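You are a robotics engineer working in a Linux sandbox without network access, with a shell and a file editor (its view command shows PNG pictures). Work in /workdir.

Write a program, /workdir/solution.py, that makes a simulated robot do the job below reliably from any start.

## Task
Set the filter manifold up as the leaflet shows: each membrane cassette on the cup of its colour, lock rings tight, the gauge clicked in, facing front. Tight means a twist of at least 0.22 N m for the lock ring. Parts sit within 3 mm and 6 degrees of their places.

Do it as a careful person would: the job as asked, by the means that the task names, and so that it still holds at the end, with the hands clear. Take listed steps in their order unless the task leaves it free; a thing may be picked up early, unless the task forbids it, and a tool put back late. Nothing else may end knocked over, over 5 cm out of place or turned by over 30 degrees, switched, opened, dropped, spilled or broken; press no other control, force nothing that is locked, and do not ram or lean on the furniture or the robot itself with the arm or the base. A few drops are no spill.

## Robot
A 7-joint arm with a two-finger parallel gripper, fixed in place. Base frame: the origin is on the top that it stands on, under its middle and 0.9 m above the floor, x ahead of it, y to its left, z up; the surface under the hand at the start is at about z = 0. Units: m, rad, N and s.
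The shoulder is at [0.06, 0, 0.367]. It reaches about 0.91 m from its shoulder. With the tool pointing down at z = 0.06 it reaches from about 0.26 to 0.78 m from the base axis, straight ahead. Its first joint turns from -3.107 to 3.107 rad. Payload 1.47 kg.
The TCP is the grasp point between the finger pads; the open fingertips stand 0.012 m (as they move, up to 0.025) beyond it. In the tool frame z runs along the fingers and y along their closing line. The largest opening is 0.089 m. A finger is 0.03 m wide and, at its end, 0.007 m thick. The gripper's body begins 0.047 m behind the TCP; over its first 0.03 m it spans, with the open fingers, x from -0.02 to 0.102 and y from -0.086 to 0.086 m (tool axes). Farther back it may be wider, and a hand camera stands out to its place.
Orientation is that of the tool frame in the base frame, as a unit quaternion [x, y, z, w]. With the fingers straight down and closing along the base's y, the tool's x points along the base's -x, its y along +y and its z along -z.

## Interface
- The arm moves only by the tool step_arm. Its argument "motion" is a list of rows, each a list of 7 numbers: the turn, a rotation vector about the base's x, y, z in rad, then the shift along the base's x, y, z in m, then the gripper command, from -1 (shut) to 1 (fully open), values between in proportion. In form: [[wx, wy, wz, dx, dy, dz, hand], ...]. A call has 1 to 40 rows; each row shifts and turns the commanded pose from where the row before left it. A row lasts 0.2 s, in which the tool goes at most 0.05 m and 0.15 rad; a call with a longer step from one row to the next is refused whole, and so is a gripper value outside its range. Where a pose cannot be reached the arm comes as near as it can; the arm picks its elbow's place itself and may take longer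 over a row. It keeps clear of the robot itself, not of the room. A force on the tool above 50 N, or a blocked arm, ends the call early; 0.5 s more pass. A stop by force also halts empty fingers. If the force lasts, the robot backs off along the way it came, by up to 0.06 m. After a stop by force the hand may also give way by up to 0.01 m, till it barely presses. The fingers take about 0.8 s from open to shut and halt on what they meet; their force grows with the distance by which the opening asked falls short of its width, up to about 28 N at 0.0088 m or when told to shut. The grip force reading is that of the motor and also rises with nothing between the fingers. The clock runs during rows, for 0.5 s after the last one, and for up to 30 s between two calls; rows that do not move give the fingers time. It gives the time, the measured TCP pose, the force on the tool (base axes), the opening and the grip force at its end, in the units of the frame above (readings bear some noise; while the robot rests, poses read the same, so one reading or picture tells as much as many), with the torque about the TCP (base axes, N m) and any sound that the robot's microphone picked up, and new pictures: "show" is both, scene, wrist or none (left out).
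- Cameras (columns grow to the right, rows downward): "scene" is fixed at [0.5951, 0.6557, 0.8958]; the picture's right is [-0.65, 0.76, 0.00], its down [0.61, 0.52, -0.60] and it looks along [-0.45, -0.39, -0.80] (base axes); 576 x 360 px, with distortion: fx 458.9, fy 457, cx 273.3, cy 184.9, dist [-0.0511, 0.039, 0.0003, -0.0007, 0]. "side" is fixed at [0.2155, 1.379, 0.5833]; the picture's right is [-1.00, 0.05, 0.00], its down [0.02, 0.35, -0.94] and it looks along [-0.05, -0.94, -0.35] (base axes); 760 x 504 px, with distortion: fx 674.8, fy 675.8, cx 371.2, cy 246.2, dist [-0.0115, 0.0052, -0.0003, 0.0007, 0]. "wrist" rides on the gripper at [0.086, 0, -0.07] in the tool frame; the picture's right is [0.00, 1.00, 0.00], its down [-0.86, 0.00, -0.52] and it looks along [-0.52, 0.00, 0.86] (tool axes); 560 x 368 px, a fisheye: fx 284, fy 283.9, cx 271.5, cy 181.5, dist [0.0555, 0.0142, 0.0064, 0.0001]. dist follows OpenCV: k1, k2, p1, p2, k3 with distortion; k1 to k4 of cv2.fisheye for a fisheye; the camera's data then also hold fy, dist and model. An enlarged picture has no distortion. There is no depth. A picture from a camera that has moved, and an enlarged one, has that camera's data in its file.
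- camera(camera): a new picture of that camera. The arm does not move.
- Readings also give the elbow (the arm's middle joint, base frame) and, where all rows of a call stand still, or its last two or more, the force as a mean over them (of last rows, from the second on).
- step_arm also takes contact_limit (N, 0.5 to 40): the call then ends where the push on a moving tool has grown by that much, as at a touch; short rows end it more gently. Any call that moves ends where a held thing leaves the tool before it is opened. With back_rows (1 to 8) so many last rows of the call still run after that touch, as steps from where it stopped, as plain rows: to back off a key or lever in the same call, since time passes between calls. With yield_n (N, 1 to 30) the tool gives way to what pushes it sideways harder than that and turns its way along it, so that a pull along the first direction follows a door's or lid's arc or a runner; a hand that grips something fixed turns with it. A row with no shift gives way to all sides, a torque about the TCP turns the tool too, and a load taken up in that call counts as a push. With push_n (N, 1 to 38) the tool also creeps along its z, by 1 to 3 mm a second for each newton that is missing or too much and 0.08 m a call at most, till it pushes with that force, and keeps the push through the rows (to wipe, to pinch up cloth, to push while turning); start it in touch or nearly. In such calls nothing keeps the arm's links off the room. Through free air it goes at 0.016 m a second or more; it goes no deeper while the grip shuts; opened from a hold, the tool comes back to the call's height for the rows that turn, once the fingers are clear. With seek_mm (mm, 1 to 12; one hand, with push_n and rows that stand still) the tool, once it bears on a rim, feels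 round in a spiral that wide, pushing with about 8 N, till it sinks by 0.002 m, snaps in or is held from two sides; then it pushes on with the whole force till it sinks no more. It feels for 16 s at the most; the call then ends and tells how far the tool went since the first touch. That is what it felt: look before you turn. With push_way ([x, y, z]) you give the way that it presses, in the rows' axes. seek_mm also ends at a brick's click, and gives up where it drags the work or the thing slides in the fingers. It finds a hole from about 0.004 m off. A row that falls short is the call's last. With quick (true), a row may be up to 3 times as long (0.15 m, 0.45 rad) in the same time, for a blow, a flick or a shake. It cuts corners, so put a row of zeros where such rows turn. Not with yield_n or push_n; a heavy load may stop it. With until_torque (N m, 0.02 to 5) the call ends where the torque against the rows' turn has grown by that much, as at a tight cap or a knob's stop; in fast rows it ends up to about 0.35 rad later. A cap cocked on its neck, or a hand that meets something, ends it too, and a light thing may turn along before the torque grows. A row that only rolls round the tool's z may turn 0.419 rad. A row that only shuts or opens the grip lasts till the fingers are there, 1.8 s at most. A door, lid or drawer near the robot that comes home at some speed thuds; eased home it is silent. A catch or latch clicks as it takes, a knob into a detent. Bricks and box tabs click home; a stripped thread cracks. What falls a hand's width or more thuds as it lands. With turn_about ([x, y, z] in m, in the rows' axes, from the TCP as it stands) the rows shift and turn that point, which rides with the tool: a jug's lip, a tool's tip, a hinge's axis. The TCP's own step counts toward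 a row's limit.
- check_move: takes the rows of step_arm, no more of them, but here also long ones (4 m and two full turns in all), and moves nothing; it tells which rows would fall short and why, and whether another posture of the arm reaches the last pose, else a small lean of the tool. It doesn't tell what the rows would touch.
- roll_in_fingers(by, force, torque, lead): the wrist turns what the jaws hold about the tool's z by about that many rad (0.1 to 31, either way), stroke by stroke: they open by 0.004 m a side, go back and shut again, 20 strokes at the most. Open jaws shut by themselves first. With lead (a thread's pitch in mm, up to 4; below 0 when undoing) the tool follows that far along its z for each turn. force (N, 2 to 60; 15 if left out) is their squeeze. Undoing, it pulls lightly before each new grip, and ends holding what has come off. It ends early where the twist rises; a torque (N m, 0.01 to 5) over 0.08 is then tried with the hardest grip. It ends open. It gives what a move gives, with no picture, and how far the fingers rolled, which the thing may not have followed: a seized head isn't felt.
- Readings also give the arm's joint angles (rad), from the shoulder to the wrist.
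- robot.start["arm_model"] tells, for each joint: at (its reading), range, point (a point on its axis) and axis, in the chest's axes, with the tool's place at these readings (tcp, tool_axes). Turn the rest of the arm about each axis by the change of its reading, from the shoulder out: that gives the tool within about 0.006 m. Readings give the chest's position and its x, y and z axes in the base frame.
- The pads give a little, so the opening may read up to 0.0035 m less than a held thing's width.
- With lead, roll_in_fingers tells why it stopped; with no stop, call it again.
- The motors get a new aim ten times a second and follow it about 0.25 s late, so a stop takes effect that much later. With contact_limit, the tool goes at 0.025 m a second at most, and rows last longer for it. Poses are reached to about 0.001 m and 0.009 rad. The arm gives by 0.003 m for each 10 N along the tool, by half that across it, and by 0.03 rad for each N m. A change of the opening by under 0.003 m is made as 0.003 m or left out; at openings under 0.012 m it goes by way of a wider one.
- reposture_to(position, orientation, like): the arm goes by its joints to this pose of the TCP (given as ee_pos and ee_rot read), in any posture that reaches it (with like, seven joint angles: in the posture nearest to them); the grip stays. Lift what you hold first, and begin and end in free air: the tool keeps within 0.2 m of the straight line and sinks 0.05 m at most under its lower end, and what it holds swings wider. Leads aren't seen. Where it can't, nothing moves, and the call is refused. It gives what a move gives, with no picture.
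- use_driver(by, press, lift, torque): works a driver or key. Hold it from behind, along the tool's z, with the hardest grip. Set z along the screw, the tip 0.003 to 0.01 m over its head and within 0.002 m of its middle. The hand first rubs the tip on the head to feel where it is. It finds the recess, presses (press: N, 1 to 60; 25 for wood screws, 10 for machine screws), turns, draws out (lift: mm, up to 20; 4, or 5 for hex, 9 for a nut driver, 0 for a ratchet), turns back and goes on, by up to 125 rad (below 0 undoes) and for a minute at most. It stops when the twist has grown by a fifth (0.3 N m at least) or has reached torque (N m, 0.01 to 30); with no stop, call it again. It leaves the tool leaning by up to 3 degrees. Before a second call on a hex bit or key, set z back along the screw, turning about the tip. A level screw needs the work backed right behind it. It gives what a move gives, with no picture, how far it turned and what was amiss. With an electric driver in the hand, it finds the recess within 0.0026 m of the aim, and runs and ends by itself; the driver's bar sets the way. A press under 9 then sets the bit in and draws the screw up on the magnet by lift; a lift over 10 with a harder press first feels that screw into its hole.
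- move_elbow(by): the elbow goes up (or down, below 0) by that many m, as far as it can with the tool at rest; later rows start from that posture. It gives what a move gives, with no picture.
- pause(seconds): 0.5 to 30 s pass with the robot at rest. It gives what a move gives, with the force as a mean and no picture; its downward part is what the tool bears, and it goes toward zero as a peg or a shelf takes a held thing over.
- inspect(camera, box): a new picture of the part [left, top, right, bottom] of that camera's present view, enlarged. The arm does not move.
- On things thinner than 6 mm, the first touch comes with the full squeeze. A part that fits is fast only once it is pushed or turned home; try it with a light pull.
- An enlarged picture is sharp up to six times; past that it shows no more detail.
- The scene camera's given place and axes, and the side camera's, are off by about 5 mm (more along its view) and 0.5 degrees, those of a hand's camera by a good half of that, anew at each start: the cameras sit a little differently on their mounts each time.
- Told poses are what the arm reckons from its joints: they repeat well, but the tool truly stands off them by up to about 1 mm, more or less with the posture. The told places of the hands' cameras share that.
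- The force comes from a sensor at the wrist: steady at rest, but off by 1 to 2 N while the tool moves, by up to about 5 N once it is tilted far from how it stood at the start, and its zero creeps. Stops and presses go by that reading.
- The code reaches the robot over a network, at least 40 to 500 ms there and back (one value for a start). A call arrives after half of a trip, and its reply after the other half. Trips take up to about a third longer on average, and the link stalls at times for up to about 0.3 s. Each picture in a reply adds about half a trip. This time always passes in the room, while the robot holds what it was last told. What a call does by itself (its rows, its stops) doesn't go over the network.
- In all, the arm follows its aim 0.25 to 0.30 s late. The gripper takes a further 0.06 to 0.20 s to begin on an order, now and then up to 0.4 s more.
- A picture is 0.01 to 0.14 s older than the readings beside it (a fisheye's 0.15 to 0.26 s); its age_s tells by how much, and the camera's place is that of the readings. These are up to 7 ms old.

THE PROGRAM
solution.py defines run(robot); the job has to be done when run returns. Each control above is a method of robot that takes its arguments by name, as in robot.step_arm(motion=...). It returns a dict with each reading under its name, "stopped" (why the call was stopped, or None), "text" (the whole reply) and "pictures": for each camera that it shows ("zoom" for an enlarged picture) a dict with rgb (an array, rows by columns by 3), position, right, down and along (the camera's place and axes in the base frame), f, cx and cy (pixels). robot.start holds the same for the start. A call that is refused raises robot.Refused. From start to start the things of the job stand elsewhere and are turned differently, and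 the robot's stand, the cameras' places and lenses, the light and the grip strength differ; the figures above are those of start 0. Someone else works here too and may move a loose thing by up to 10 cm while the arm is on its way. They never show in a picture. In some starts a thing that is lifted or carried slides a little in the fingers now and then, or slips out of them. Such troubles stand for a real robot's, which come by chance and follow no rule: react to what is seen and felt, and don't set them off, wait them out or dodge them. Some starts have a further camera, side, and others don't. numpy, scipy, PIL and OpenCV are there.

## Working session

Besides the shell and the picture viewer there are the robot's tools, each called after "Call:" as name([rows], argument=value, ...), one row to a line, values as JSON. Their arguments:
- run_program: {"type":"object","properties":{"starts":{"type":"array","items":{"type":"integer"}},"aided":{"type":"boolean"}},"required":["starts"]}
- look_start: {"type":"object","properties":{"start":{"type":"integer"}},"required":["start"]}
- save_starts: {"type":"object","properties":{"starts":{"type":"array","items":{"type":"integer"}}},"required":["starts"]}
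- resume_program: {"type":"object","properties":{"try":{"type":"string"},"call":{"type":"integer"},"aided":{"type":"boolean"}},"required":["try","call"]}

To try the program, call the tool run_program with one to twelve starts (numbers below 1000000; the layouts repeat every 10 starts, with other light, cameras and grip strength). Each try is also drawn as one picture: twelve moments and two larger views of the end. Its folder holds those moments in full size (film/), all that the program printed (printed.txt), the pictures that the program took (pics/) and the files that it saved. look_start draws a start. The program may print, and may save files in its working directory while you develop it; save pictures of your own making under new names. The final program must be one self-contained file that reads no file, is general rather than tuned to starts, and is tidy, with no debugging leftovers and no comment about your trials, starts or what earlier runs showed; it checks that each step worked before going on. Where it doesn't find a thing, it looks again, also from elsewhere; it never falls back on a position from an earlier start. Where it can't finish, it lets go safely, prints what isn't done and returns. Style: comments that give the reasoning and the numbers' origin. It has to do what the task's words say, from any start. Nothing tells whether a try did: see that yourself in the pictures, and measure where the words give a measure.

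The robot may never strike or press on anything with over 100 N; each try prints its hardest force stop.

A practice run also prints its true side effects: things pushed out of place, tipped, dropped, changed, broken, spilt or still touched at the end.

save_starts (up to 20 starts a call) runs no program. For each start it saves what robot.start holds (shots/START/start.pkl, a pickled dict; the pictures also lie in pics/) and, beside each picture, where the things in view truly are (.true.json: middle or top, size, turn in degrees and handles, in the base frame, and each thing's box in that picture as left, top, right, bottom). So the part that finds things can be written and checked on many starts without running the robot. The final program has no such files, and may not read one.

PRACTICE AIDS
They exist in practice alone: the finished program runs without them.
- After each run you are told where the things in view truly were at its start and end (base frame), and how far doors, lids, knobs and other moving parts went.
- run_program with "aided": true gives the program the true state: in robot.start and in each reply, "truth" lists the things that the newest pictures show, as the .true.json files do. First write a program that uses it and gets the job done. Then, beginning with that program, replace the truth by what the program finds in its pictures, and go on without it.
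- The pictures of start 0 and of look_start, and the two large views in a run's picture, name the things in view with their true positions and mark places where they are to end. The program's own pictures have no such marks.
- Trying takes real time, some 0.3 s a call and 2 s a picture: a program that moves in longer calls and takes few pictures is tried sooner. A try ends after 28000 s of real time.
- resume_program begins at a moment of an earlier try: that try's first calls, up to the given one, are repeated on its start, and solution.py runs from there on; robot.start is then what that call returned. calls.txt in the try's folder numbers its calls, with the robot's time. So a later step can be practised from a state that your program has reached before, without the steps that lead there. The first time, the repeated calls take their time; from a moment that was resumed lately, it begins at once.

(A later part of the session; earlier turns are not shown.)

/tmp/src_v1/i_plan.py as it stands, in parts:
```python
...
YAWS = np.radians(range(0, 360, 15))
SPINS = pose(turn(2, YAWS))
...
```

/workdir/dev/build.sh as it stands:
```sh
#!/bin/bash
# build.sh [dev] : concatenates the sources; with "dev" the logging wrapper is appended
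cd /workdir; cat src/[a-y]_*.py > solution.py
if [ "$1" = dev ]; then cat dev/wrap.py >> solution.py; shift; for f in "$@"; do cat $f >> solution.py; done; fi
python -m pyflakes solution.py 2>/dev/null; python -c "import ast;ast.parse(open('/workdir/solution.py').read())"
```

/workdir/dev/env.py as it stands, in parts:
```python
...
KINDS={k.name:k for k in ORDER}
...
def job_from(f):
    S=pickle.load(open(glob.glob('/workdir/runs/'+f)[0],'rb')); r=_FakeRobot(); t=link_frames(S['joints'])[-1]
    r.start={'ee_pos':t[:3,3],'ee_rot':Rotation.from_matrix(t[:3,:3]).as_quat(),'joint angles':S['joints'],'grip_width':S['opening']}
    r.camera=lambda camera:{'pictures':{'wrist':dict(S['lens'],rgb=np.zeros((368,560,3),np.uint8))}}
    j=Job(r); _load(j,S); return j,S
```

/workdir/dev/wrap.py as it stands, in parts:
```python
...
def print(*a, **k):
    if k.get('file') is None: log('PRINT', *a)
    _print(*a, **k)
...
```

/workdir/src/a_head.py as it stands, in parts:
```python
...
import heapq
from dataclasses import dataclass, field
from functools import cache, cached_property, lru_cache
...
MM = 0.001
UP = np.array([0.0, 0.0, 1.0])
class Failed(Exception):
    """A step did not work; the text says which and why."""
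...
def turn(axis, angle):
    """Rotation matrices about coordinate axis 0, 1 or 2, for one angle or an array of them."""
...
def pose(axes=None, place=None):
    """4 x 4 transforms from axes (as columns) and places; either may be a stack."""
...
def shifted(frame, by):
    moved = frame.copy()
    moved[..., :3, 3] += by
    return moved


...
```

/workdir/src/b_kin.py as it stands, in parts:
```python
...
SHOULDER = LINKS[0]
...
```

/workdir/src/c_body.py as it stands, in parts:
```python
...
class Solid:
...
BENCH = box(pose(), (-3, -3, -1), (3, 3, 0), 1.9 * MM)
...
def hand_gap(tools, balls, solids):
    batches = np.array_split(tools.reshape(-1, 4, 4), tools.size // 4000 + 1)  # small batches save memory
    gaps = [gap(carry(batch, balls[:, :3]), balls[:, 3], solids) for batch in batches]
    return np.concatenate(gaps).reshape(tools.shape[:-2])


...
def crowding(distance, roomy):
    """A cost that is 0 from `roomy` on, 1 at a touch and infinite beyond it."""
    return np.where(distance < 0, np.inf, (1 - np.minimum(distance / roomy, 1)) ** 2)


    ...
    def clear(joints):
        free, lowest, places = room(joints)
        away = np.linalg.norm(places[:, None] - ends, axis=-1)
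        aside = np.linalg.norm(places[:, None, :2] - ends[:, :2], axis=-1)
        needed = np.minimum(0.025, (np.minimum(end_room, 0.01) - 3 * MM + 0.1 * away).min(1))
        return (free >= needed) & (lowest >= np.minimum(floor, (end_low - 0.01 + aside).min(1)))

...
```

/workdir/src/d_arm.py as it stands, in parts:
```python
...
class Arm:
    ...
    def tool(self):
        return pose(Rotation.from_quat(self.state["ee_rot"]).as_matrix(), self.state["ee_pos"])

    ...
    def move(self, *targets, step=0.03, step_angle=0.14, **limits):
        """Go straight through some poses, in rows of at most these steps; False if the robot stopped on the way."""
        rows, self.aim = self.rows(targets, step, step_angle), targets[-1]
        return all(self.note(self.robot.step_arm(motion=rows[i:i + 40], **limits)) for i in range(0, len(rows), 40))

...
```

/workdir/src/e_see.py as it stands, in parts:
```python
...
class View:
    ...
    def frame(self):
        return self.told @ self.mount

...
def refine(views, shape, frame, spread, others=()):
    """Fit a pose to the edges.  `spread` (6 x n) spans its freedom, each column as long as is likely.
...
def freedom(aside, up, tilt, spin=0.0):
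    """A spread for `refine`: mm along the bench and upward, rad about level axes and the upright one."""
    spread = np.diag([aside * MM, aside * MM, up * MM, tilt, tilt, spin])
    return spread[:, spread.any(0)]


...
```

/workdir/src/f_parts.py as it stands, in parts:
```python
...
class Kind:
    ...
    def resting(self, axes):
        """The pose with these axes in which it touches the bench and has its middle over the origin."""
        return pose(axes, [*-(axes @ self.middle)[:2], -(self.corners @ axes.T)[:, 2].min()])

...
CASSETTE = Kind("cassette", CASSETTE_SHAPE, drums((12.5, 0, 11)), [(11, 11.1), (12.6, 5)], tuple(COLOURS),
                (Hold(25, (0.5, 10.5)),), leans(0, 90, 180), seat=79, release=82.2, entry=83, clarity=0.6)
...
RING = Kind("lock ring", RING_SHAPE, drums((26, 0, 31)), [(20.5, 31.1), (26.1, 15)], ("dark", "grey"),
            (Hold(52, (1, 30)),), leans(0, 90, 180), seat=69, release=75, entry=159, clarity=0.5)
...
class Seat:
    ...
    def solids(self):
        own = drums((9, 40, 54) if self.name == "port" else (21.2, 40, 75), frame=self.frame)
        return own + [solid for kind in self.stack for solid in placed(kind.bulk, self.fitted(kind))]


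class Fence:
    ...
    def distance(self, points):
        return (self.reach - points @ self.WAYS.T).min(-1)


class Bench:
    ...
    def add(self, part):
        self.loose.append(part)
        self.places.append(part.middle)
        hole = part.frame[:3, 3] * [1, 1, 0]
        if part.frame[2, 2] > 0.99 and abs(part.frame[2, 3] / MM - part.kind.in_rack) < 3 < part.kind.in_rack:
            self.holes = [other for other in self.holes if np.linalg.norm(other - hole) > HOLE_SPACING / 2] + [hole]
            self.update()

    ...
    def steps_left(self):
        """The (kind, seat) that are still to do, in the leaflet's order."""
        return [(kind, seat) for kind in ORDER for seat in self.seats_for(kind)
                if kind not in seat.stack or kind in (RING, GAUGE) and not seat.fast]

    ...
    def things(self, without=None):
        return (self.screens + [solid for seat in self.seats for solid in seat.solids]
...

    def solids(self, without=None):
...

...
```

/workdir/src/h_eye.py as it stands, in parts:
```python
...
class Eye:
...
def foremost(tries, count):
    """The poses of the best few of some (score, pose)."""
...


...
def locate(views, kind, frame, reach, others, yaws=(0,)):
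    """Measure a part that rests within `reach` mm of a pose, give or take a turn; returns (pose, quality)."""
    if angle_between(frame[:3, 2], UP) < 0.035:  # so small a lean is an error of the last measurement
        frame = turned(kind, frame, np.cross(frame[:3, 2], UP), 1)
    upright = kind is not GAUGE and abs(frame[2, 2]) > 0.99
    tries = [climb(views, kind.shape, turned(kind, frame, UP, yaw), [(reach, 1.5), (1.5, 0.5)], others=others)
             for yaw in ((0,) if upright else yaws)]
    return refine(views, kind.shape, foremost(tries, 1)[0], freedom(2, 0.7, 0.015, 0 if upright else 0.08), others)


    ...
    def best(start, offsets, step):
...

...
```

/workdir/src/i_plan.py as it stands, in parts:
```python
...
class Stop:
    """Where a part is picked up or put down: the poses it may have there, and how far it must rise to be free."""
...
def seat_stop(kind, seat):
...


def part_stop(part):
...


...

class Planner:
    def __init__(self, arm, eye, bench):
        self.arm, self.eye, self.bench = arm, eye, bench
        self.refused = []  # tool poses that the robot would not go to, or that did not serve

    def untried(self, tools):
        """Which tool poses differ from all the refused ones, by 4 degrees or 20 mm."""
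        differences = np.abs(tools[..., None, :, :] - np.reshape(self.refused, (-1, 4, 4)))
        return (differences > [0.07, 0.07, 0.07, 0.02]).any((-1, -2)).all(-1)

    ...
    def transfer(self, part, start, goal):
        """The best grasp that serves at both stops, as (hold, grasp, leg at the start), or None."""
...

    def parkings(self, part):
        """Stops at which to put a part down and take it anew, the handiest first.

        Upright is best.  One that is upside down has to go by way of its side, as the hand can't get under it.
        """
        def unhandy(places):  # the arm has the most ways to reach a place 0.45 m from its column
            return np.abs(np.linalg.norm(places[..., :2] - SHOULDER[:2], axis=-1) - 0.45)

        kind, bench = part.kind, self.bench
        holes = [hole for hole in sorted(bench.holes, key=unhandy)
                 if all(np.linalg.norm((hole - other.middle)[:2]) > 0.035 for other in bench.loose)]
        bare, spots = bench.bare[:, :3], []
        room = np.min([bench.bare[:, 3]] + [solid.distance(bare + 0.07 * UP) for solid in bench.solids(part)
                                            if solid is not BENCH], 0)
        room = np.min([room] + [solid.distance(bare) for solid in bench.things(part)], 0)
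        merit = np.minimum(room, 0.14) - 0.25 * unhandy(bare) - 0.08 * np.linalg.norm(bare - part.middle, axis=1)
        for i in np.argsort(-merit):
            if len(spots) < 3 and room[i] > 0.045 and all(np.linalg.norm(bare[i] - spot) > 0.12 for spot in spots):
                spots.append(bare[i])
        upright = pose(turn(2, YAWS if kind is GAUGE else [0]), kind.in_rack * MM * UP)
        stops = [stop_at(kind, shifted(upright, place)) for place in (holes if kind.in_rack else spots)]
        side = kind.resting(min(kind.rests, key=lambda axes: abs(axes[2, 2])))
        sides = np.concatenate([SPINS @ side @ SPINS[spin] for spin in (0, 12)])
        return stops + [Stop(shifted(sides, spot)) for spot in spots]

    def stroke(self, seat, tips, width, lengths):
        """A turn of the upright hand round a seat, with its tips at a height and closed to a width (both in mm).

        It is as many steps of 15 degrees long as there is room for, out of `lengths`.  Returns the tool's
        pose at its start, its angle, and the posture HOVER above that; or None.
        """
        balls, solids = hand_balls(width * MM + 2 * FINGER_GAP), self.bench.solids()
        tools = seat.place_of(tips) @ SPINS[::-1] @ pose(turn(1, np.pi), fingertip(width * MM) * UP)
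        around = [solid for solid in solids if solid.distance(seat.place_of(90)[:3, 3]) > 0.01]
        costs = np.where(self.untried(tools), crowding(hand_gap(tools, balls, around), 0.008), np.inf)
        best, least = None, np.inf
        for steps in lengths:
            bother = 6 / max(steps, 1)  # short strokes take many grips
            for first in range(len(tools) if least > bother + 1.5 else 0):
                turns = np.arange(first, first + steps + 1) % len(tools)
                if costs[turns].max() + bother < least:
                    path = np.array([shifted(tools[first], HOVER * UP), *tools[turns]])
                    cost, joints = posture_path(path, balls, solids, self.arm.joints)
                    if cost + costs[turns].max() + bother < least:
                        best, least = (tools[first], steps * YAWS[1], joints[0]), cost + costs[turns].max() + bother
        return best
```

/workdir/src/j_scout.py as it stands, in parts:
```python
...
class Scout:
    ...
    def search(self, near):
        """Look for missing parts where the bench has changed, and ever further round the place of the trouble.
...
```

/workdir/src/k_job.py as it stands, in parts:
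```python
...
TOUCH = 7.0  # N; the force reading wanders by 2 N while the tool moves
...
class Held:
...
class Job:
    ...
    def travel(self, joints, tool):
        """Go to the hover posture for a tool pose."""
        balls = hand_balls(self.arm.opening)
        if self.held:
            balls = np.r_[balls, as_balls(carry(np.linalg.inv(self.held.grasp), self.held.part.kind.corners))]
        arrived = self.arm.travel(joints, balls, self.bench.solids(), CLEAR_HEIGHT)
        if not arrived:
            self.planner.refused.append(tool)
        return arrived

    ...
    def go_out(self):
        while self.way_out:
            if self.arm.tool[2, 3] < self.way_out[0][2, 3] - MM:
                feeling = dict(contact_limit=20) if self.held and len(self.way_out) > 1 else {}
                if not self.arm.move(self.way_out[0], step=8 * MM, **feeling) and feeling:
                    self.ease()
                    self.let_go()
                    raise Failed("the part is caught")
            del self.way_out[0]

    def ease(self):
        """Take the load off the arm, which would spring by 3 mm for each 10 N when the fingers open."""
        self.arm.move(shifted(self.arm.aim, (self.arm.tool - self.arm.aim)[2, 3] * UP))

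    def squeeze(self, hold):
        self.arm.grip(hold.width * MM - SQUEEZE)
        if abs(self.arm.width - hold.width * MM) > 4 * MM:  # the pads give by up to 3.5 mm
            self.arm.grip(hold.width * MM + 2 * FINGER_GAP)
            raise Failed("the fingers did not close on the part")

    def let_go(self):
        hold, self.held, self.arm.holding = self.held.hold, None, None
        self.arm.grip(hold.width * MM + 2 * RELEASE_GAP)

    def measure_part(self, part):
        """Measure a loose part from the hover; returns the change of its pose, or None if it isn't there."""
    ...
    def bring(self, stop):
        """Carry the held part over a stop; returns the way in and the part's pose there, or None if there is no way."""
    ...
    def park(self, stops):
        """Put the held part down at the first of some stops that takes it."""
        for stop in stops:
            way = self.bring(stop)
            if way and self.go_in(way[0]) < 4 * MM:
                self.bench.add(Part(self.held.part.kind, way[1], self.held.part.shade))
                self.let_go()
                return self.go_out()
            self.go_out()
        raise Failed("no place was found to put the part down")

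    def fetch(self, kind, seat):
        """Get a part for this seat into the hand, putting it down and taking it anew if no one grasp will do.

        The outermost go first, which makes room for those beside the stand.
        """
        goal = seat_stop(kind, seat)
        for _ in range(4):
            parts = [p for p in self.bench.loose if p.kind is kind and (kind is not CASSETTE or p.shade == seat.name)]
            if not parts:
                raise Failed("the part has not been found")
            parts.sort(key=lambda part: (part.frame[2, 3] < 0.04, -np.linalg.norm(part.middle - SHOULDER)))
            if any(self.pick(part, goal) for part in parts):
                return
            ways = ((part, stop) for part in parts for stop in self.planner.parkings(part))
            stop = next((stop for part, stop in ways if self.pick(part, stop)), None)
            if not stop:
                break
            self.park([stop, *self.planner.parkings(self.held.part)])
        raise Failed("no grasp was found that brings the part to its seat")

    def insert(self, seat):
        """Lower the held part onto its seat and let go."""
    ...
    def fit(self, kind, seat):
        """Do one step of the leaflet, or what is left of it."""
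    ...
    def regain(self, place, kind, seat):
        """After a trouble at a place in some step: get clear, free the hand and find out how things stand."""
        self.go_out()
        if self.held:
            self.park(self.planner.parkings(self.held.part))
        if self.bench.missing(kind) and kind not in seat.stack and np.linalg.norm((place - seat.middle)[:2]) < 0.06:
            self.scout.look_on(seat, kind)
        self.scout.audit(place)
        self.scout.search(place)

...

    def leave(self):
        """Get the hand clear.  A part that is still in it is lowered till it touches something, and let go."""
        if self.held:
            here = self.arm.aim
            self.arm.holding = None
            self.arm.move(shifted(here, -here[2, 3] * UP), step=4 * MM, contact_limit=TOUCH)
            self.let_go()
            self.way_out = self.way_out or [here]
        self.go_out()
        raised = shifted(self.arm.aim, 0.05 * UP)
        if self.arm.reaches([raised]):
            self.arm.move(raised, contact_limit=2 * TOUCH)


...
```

```bash
cd /workdir; python - <<'E'
import sys; sys.path.insert(0,'dev'); from sub import sub
sub('h','''    return refine(views, kind.shape, foremost(tries, 1)[0], freedom(2, 0.7, 0.015, 0 if upright else 0.08), others)
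''','''    spread = freedom(2, 0.7, 0.015, 0 if upright else 0.08)
    # Beside a faint edge a shadow may win the coarse search, so the given pose is tried as well.
    return max((refine(views, kind.shape, start, spread, others) for start in (*foremost(tries, 1), frame)),
               key=lambda fit: fit[1])
''')
sub('i','''        costs = np.where(self.untried(tools), crowding(hand_gap(tools, balls, around), 0.008), np.inf)
''','''        costs, untried = crowding(hand_gap(tools, balls, around), 0.008), self.untried(tools)
''')
sub('i',"                if costs[turns].max() + bother < least:","                if untried[first] and costs[turns].max() + bother < least:")
E
cat src/j_scout.py
```

```text
# ---------------------------------------------------------------------------------------------
# Taking stock of the bench.
# ---------------------------------------------------------------------------------------------
SWEEP_HEIGHT = 0.31  # keeps the fingertips 30 mm above a leaflet that hasn't been found yet


def stations(point):
    """Tool poses that have the camera look at a point from all round, 40 degrees off the vertical:
    steep enough to see past neighbours, flat enough to show a clear funnel's lines apart."""
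    level = SPINS[::2, :3, :3] @ turn(1, np.pi)
    sight = level @ [-np.sin(0.7), 0, np.cos(0.7)]
    return np.concatenate([pose(axes, point - distance * sight - axes @ CAMERA_ON_TOOL[:3, 3])
                           for axes in (level, level @ turn(1, -0.35)) for distance in (0.25, 0.32)])


class Scout:
    def __init__(self, arm, eye, bench):
        self.arm, self.eye, self.bench = arm, eye, bench
        self.background = None  # the bench's clutter without the loose parts

    def go_to(self, tool, floor=CLEAR_HEIGHT):
        balls, solids = hand_balls(self.arm.opening), self.bench.solids()
        cost, joints = posture_path(tool[None], balls, solids, self.arm.joints)
        return np.isfinite(cost) and self.arm.travel(joints[0], balls, solids, floor)

    def sweep(self, aside):
        """Wide pictures of all that the arm reaches: an arc looking inward at the stand, then one looking out."""
        self.arm.grip(FULL_OPENING)
        arcs = [(bearing, 0.33, np.pi) for bearing in range(-80, 81, 40)]
        arcs += [(bearing, 0.36, 0.2) for bearing in np.linspace(90, -90, 9)]
        views = []
        for bearing, radius, spin in arcs:
            way = turn(2, np.radians(bearing + aside))
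            tool = pose(way @ turn(2, spin) @ turn(1, np.pi), way @ [radius, 0, SWEEP_HEIGHT] + [SHOULDER[0], 0, 0])
            if self.go_to(tool, SWEEP_HEIGHT - 0.025):
                views.append(self.eye.wide())
        return views

    def face(self, shape, frame, middle, earlier):
        """Go to where the camera sees a shape well, from another side than in the `earlier` views."""
        balls, solids = hand_balls(self.arm.opening), self.bench.solids()
        tools = stations(middle)
        tools = tools[(hand_gap(tools, balls, solids) > 0.01) & (tools[:, 2, 3] > CLEAR_HEIGHT + 0.025)]
        sights = middle - (tools @ CAMERA_ON_TOOL)[:, :3, 3]
        costs = rough_postures(tools, self.arm.joints)[1].min(-1, initial=np.inf) + 6 * np.linalg.norm(sights, axis=1)
        for view in earlier:
            costs += 5 * np.maximum(0.9 - angle_between(sights, middle - view.eye), 0)
        if shape is GAUGE_SHAPE:  # from the side, its dial can't be told from its back
            costs += 12 * np.maximum(0.4 - np.abs(unit(sights) @ frame[:3, 1]), 0)
        others = self.bench.shapes(middle, frame)
        for i in np.flatnonzero(np.isfinite(costs)):
            share = self.eye.view_from(tools[i], self.arm.opening).outline(shape, frame, 6 * MM, others)[2]
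            costs[i] += 4 * (1 - share)
        return any(np.isfinite(costs[i]) and self.go_to(tools[i]) for i in np.argsort(costs)[:6])

    def spins_over(self, seat):
        """Postures with the hand upright 60 mm over a seat that differ only in the last joint, by thirds of a turn."""
        balls, solids = hand_balls(self.arm.opening), self.bench.solids()
        tools = shifted(seat.frame, (seat.span[1] + 0.06) * UP) @ SPINS[::3] @ pose(turn(1, np.pi))
        cost, path = min((posture_path(tool[None], balls, solids, self.arm.joints) for tool in tools),
                         key=lambda found: found[0])
        spins = np.array([[*path[0, :6], angle] for angle in (-2.1, 0, 2.1)]) if np.isfinite(cost) else []
        return [q for q in spins if hand_gap(link_frames(q[None])[-1], balls, solids) > 5 * MM
                and arm_gap(q[None], balls, solids) > 0]

    def calibrate(self):
        """Measure the cups, the port and the camera's mount in five views; False if they aren't seen.

        Turning only the last joint keeps the arm's own error the same, and so shows to 0.1 mm where the tool's
        axis lies in the picture.  The views from the side tell the camera's turn about that axis.
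        """
        def look(posture):
            sides.append(self.eye.view_from(self.arm.tool, self.arm.opening))
            return [(posture, i, self.eye.close(seat.middle, seat.size + 0.01)) for i, seat in enumerate(seats)
                    if sides[-1].shows(seat.middle + grid(0.02, 0.02), 10).mean() > 0.8]

        seats, sides, shots = self.bench.seats, [], []
        for joints in self.spins_over(seats[1]):
            if self.arm.travel(joints, hand_balls(self.arm.opening), self.bench.solids(), CLEAR_HEIGHT):
                shots += look(0)
        for posture in range(1, 6 - len(sides)):
            if self.face(seats[1].shape, seats[1].frame, seats[1].middle, sides):
                shots += look(posture)
        heights = np.array([np.mean(seat.span) * UP for seat in seats])
        for reach in (9, 2):
            sightings = []
            for posture, i, view in shots:
                (shape, frame), *others = seats[i].layers + self.bench.shapes(seats[i].middle, seats[i].frame)
                across = view.frame[:3, :2].T
                _, frame = climb([view], shape, frame, [(reach, 1.5), (1.5, 0.5)], across, others)
                frame, quality = refine([view], shape, frame, freedom(3, 3, 0), others)
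                if quality > 0.55:
                    sightings.append((posture, i, view, frame[:3, 3] + heights[i]))
            if len(sightings) < 6:
                return False
            middles = np.array([seat.frame[:3, 3] * [1, 1, 0] for seat in seats]) + heights
            self.bench.set_manifold(self.eye.calibrate(sightings, middles) - heights, [seat.name for seat in seats])
        return True

    def find_seats(self):
        """Sweep till the manifold is found and measured, if need be again from in between; returns the views."""
        views = []
        for aside in (0, 11, -6):
            views += self.sweep(aside)
            self.bench.set_leaflets(find_leaflets(views))
            found = find_manifold(views, busy_spots(clutter(views)))
            if found:
                frame, colours = found
                places = carry(frame, np.outer([-CUP_SPACING, 0, CUP_SPACING, PORT_OFFSET], [1, 0, 0]))
                self.bench.set_manifold(places, [*colours, "port"])
                if self.calibrate():
                    return views
        raise Failed("the manifold was not found")

    def survey(self):
        """Find the leaflets, the manifold and the parts, which stand upright to begin with."""
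        self.arm.move(shifted(self.arm.tool, max(SWEEP_HEIGHT + 0.02 - self.arm.tool[2, 3], 0) * UP), step=0.04)
        views = self.find_seats()
        for aside, reach in ((None, 0.55), (17, 0.7), (-9, 2.0)):  # the parts are laid out beside the manifold
            if self.sought():
                if aside:
                    views = self.sweep(aside) + views[:14]
                    self.bench.set_leaflets(find_leaflets(views))
                spots = busy_spots(clutter(views))
                near = np.linalg.norm(spots - self.bench.seats[1].frame[:3, 3], axis=1) < reach
                self.take_stock(views, spots[near], [], fallen=False)
        self.background = clutter(views)
        places = [part.frame[:3, 3] for part in self.bench.loose]
        self.bench.bare = bare_spots(self.background, places + [seat.frame[:3, 3] for seat in self.bench.seats])
        for place in places:
            self.background[np.linalg.norm(MAP - place, axis=-1) < 0.05] = 0.15

    def sought(self):
        """The kinds of which a part is missing, the plainest to see first, as they rule out their places."""
        return [kind for kind in (CASSETTE, RING, SUPPORT, GAUGE, FUNNEL) if self.bench.missing(kind)]

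    def circle(self, place):
        """Wide pictures of a place on the bench from four sides."""
        self.arm.grip(FULL_OPENING)
        views, place = [], place * [1, 1, 0]
        while len(views) < 4 and self.face(RING_SHAPE, pose(place=place), place + 0.03 * UP, views):
            views.append(self.eye.wide())
        return views

    def search(self, near):
        """Look for missing parts where the bench has changed, and ever further round the place of the trouble.

        A part may have been moved by 0.1 m, and one that has fallen may have rolled anywhere.
        """
        manifold, views, rejected = self.bench.seats[1].frame[:3, 3], [], []
        for look, where, centre, reach in ((self.circle, near, near, 0.14), (self.sweep, 6, near, 0.3),
                                           (self.circle, manifold, manifold, 0.24), (self.sweep, -11, near, 2.0)):
            if self.sought():
                views += look(where)
                cells = clutter(views)
                away = np.linalg.norm((MAP - centre)[..., :2], axis=-1)
                cells = np.where(away < reach, cells, np.minimum(cells, cells - self.background + 0.2))
                cells[(away > 2.5 * reach) | (Fence(self.bench.places).distance(MAP) < 0.06 - 0.1 * reach)] = 0
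                self.take_stock(views, busy_spots(cells), rejected, fallen=True)
            if where is manifold:
                for kind in self.sought():
                    for seat in self.bench.seats_for(kind):
                        if self.bench.missing(kind) and kind not in seat.stack:
                            self.look_on(seat, kind)

    def take_stock(self, views, spots, rejected, fallen):
        """Look for missing parts at some spots of the views, leaving out the places that have been `rejected`."""
        for kind in self.sought():
            for frame in self.candidates(views, kind, spots, rejected, fallen):
                if self.bench.missing(kind) and self.vacant(kind, frame, rejected):
                    part = self.confirm(kind, frame, fallen)
                    if part:
                        self.bench.add(part)
                    else:
                        rejected.append(Part(kind, frame, ""))

    def vacant(self, kind, frame, rejected):
        middle = carry(frame, [kind.middle])[0]
        taken = self.bench.loose + [part for part in rejected if part.kind is kind]
        return (all(solid.distance(middle) > -MM for solid in self.bench.things() + STAND[:2])
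                and all(np.linalg.norm((part.middle - middle)[:2]) > 0.015 for part in taken))

    def candidates(self, views, kind, spots, rejected, fallen):
        def suits(frame):
            share = 0.06 if kind is CASSETTE else 0.4  # at a rough pose the thin coloured rim is mostly missed
            return (self.vacant(kind, frame, rejected)
                    and shade(views, kind.shape, frame, kind.skin, share) in self.bench.shades_sought(kind))

        holes, most = self.bench.holes, self.bench.missing(kind) + 3
        if kind is GAUGE and not fallen:  # it stands next to the supports
            spots = [2 * a - b for a, b in permutations(holes, 2) if np.linalg.norm(a - b) < 0.07] or spots
        found = scan(views, kind.rough, kind.middle, kind.standing + kind.lying * fallen, spots, suits, most)
        if fallen and kind.in_rack:
            found += scan(views, kind.rough, kind.middle, kind.lying, [h + RACK_HEIGHT * UP for h in holes], suits, 2)
        return foremost(found, most)

    def confirm(self, kind, frame, fallen):
        """Look closely at what may be a part, from a second side if in doubt; returns it if it is one."""
        views, middle = [], carry(frame, [kind.middle])[0]
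        others = self.bench.shapes(middle)
        starts = frame @ SPINS[:24 if kind is GAUGE else 1:12]  # a gauge may face either way
        propped = fallen and any(solid.distance(middle) < kind.size for solid in self.bench.things() + STAND[:2])
        while len(views) < 2 and self.face(kind.shape, frame, middle, views):
            views.append(self.eye.close(middle, kind.size + (0.02 if fallen else 0.014)))
            fits = [locate(views, kind, start, 12, others, np.radians(range(-16, 17, 8))) for start in starts]
            if not fallen and max(quality for _, quality in fits) < 0.4 * kind.clarity:
                break
            if len(views) == 1 and (fallen or kind is GAUGE or fits[0][1] < 1.25 * kind.clarity):
                continue
            if fallen:
                fits.append(locate_fallen(views, kind, middle, others))
            if propped and max(quality for _, quality in fits) < 1.2 * kind.clarity:
                fits.append(locate_askew(views, kind, middle, others))
            found, quality = likeliest(views, kind, fits, others)
            part = described(views, kind, found)
            # The more ways it may lie, the sooner something else fits its outline, so then its shade counts too.
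            if quality > kind.clarity and (self.bench.lacks(part) or not fallen and kind is not CASSETTE):
                return part
        return None

    def measure_seat(self, seat, *others):
        """Measure a seat from the posture in which the arm is to deal with it, so that the arm's own error cancels."""
        view = self.eye.close(seat.middle, seat.size + 0.008)
        frame = locate_seat(view, seat, [*self.bench.shapes(seat.middle, seat.frame), *others])
        if frame is not None:
            seat.frame = frame
        return frame is not None

    def look_on(self, seat, kind, in_view=False):
        """Look for a part on a seat from up to three sides; returns it, or None if it isn't there.

        One that sits right is noted on the seat's stack, any other among the loose parts.
        """
        wanted = seat.fitted(kind)
        middle = carry(wanted, [kind.middle])[0]
        views, others = [], self.bench.shapes(middle)
        for _ in range(3):
            seat.stack.append(kind)  # till more is known, the arm keeps clear of it
            if in_view and not views or self.face(kind.shape, wanted, middle, views):
                views.append(self.eye.close(middle, kind.size + (0.02 if views else 0.008)))
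            seat.stack.pop()
            found, quality = locate_seated(views, kind, wanted, others) if views else (wanted, 0)
            part = described(views, kind, found)
            if quality > 0.85 * kind.clarity and seat.takes(part):
                seat.stack.append(kind)
                return part
        if len(views) < 2:
            return None
        found, quality = likeliest(views, kind, [(found, quality), locate_askew(views, kind, middle, others)], others)
        part = described(views, kind, found)
        if quality < 0.85 * kind.clarity or not self.bench.lacks(part):
            return None
        if seat.takes(part):
            seat.stack.append(kind)
        else:
            self.bench.add(part)
        return part

    def audit(self, near):
        """Make sure that the seats round a place of trouble are still there, with their parts on them."""
        for seat in self.bench.seats:
            if np.linalg.norm((seat.middle - near)[:2]) < 0.12 and not seat.fast:
                sides = []
                while len(sides) < 3 and self.face(seat.shape, seat.frame, seat.middle, sides):
                    if self.measure_seat(seat):
                        break
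                    sides.append(self.eye.view_from(self.arm.tool, self.arm.opening))
                else:
                    self.find_seats()
                while seat.stack and not self.look_on(seat, seat.stack.pop(), in_view=not sides):
                    continue
```

```bash
cd /workdir; python - <<'E'
import sys; sys.path.insert(0,'dev'); from sub import sub
s=open('src/i_plan.py').read(); a=s.index('    def parkings'); b=s.index('        upright = pose(turn(2, YAWS if')
s=s[:a]+'''    def spots(self, part):
        """Up to three spots of bare bench for a part: roomy, handy for the arm, and near where it was."""
        bench, spots = self.bench, []
        bare = bench.bare[:, :3]
        room = np.min([bench.bare[:, 3]] + [solid.distance(bare + 0.07 * UP) for solid in bench.solids(part)
                                            if solid is not BENCH], 0)
        room = np.min([room] + [solid.distance(bare) for solid in bench.things(part)], 0)
        merit = np.minimum(room, 0.14) - 0.25 * unhandy(bare) - 0.08 * np.linalg.norm(bare - part.middle, axis=1)
        for i in np.argsort(-merit):
            if len(spots) < 3 and room[i] > 0.045 and all(np.linalg.norm(bare[i] - spot) > 0.12 for spot in spots):
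                spots.append(bare[i])
        return spots

    def parkings(self, part):
        """Stops at which to put a part down and take it anew, the handiest first.

        Upright is best.  One that is upside down has to go by way of its side, as the hand can't get under it.
        """
        kind, spots = part.kind, self.spots(part)
        holes = [hole for hole in sorted(self.bench.holes, key=unhandy)
                 if all(np.linalg.norm((hole - other.middle)[:2]) > 0.035 for other in self.bench.loose)]
'''+s[b:]
s=s.replace('''class Planner:
''','''def unhandy(places):
    """The arm has the most ways to reach a place 0.45 m from its column; how far some places are off that."""
    return np.abs(np.linalg.norm(places[..., :2] - SHOULDER[:2], axis=-1) - 0.45)


class Planner:
''')
open('src/i_plan.py','w').write(s)
sub('k','''        """Put the held part down at the first of some stops that takes it."""''','''        """Put the held part down at the first of some stops that takes it; False if none does."""''')
sub('k','''                self.let_go()
                return self.go_out()
            self.go_out()
        raise Failed("no place was found to put the part down")
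''','''                self.let_go()
            self.go_out()
            if not self.held:
                return True
        return False

    def set_down(self):
        """The last resort: lower the held part as it hangs till it touches, over bare bench if the arm gets there."""
        part = self.held.part
        hanging = SPINS @ part.kind.resting((self.arm.tool @ np.linalg.inv(self.held.grasp))[:3, :3])
        with suppress(Failed):
            any(self.bring(Stop(shifted(hanging, spot + 0.02 * UP))) for spot in self.planner.spots(part))
        here, self.arm.holding = self.arm.aim, None
        self.arm.move(shifted(here, -here[2, 3] * UP), step=4 * MM, contact_limit=TOUCH)
        self.ease()
        self.let_go()
        self.way_out = [here]
        self.go_out()
''')
sub('k','''            if not stop:
                break
            self.park([stop, *self.planner.parkings(self.held.part)])
''','''            if not stop or not self.park([stop, *self.planner.parkings(self.held.part)]):
                break
''')
sub('k','''        if self.held:
            self.park(self.planner.parkings(self.held.part))
''','''        lost = place
        if self.held and not self.park(self.planner.parkings(self.held.part)):
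            self.set_down()
            lost = self.arm.tool[:3, 3]
''')
sub('k',"        self.scout.search(place)","        self.scout.search(lost)")
s=open('src/k_job.py').read(); a=s.index('    def leave'); b=s.index('        raised = shifted')
s=s[:a]+'''    def leave(self):
        """Get the hand empty and clear."""
        with suppress(Failed):
            self.go_out()
        if self.held:
            self.set_down()
'''+s[b:]
open('src/k_job.py','w').write(s)
sub('a','from dataclasses','from contextlib import suppress\nfrom dataclasses')
E
dev/build.sh dev
cat > /tmp/t1.py <<'E'
exec(open('/workdir/dev/env.py').read())
import os
for n in sys.argv[1:]:
    fs=sorted(glob.glob(f'/workdir/runs/037_start{n}/s0*.pkl')); out=[]; seen=set(); t0=time.process_time()
    for f in fs:
        j,S=job_from(f[len('/workdir/runs/'):])
        if j.held or not j.bench.steps_left(): continue
        kind,seat=j.bench.steps_left()[0]
        if (kind.name,seat.name) in seen or kind in seat.stack: continue
        seen.add((kind.name,seat.name))
        parts=[p for p in j.bench.loose if p.kind is kind and (kind is not CASSETTE or p.shade==seat.name)]
        parts.sort(key=lambda part: (part.frame[2, 3] < 0.04, -np.linalg.norm(part.middle - SHOULDER)))
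        if not parts: out.append(kind.name[0]+'?'); continue
        r=next((r for r in (j.planner.transfer(p,part_stop(p),seat_stop(kind,seat)) for p in parts) if r),None)
        if r: out.append(f"{kind.name[0]}{np.degrees(np.arctan2(-r[1][2,0],-r[1][2,2])):.0f}/{r[2].cost:.1f}")
        else:
            ok=any(j.planner.transfer(p,part_stop(p),s) for p in parts for s in j.planner.parkings(p)); out.append(kind.name[0]+('P' if ok else 'NONE'))
        if kind is RING:
            seat.stack.append(RING); r=j.planner.stroke(seat,RING.seat+24,52,[12,9,6,4,2]); out.append(f'[{np.degrees(r[1]):.0f}]' if r else '[NONE]')
    print(n,' '.join(out),f'{time.process_time()-t0:.0f}s',flush=True)
E
(python /tmp/t1.py 40 44 46 48 41 > /tmp/o1 2>&1 &  python /tmp/t1.py 45 49 42 43 57 > /tmp/o2 2>&1; wait); cat /tmp/o1 /tmp/o2 | tail -20
```

```text
40 s-15/0.5 s15/0.4 s15/1.0 c15/0.2 c15/0.2 c15/0.2 f0/0.2 f15/0.2 f15/0.1 l15/0.1 [180] l30/0.3 [135] l30/0.3 [135] g30/0.3 77s
44 s-15/0.8 s-15/1.2 s30/0.5 c0/0.1 c0/0.3 18s
46 s15/0.3 s30/0.3 s30/0.3 c15/0.2 c15/0.2 c15/0.2 f15/0.3 f15/0.2 f15/0.1 l15/0.3 [135] l15/0.3 [135] l30/0.4 [135] 83s
48 s15/0.2 s0/0.1 s0/0.1 c15/1.3 c15/0.2 c15/0.2 f15/0.2 f0/0.5 f15/0.5 l15/0.3 [135] l-15/0.3 [180] lP [180] g15/0.5 81s
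41 s0/1.0 s15/0.3 s45/0.6 c15/0.3 c15/0.2 c15/0.2 f0/0.2 f0/0.1 f15/0.2 l0/0.2 [180] l15/0.3 [135] l30/0.2 [135] g15/0.3 74s
45 s15/0.3 s30/0.2 s30/0.6 c0/0.3 c0/0.1 c0/0.1 f15/0.2 f0/0.1 f0/0.1 l0/0.6 [180] l-15/0.3 [180] l15/0.3 [180] g30/1.6 48s
49 s-15/1.3 s-15/1.3 s15/1.3 c0/0.2 c0/0.2 c-15/0.2 f0/0.2 f0/0.1 f15/0.2 l0/0.2 [180] l0/0.9 [180] l15/0.3 [135] g-15/1.2 50s
42 s30/0.4 s0/0.5 s0/0.1 c0/0.9 c-15/0.9 c-15/0.8 f0/0.6 f0/0.6 f15/0.3 l-45/1.1 [180] l0/0.3 [180] l0/0.2 [180] gP 68s
43 s0/0.6 s15/0.3 s15/0.2 c0/0.2 c0/0.3 c15/0.2 f0/0.1 f0/0.1 f0/0.1 l0/0.2 [180] l0/0.4 [180] l-15/0.3 [180] g15/0.3 32s
57 s15/0.2 s15/0.2 s15/0.5 c15/0.3 c0/0.2 c15/0.2 f0/0.2 f0/0.2 f0/1.0 l15/0.2 [180] l0/0.2 [180] l15/0.3 [180] g15/0.2 49s
```

```bash
cd /workdir
tail -30 dev/wrap.py; cp -r src /tmp/src_046
```

```text
    job.eye.mount[:] = S['mount']; job.eye.drifts = list(S['drifts']); b.leaflets[:] = [Solid(*s) for s in S['leaflets']]
    b.seats = [Seat(n, f, [K[k] for k in st], fast) for n, f, st, fast in S['seats']]; b.loose = [Part(K[k], f, s) for k, f, s in S['loose']]
    b.places, b.holes, b.bare, job.scout.background = list(S['places']), list(S['holes']), S['bare'], np.float64(S['clutter'])
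    job.way_out = list(S['way_out']); job.arm.aim = S['aim']; job.arm.opening = S['opening']; b.update()
    if S['held']:
        k, f, s, h, g = S['held']; job.held = Held(Part(K[k], f, s), K[k].holds[h], g); job.arm.holding = job.arm.width
_fit = Job.fit
def _fit2(s, kind, seat):
    _G['job'] = s; log('=== fit', kind.name, seat.name); pickle.dump(_state(s), open(f"s{_G['n']:04d}.pkl", 'wb')); return _fit(s, kind, seat)
Job.fit = _fit2
_regain = Job.regain
def _regain2(s, place, kind, seat):
    log('=== regain', place * 1000); pickle.dump(dict(_state(s), place=place), open(f"r{_G['n']:04d}.pkl", 'wb')); return _regain(s, place, kind, seat)
Job.regain = _regain2
_travel = Job.travel
def _travel2(s, joints, tool):
    r = _travel(s, joints, tool)
    if not r: pickle.dump(dict(_state(s), goal=joints), open(f"noway{_G['n']:04d}.pkl", 'wb'))
    return r
Job.travel = _travel2
def _resume(robot, path):
    """Carry on from a saved state (with resume_program at that state's call)."""
    S = pickle.load(open(path, 'rb'))
    def survey(scout):
        job = _G['job']; _load(job, S)
        if 'place' in S: job.regain(S['place'], *job.bench.steps_left()[0])
    Scout.survey = survey; _run(robot)
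_init = Job.__init__
def _init2(s, robot): _init(s, robot); _G['job'] = s
Job.__init__ = _init2
```

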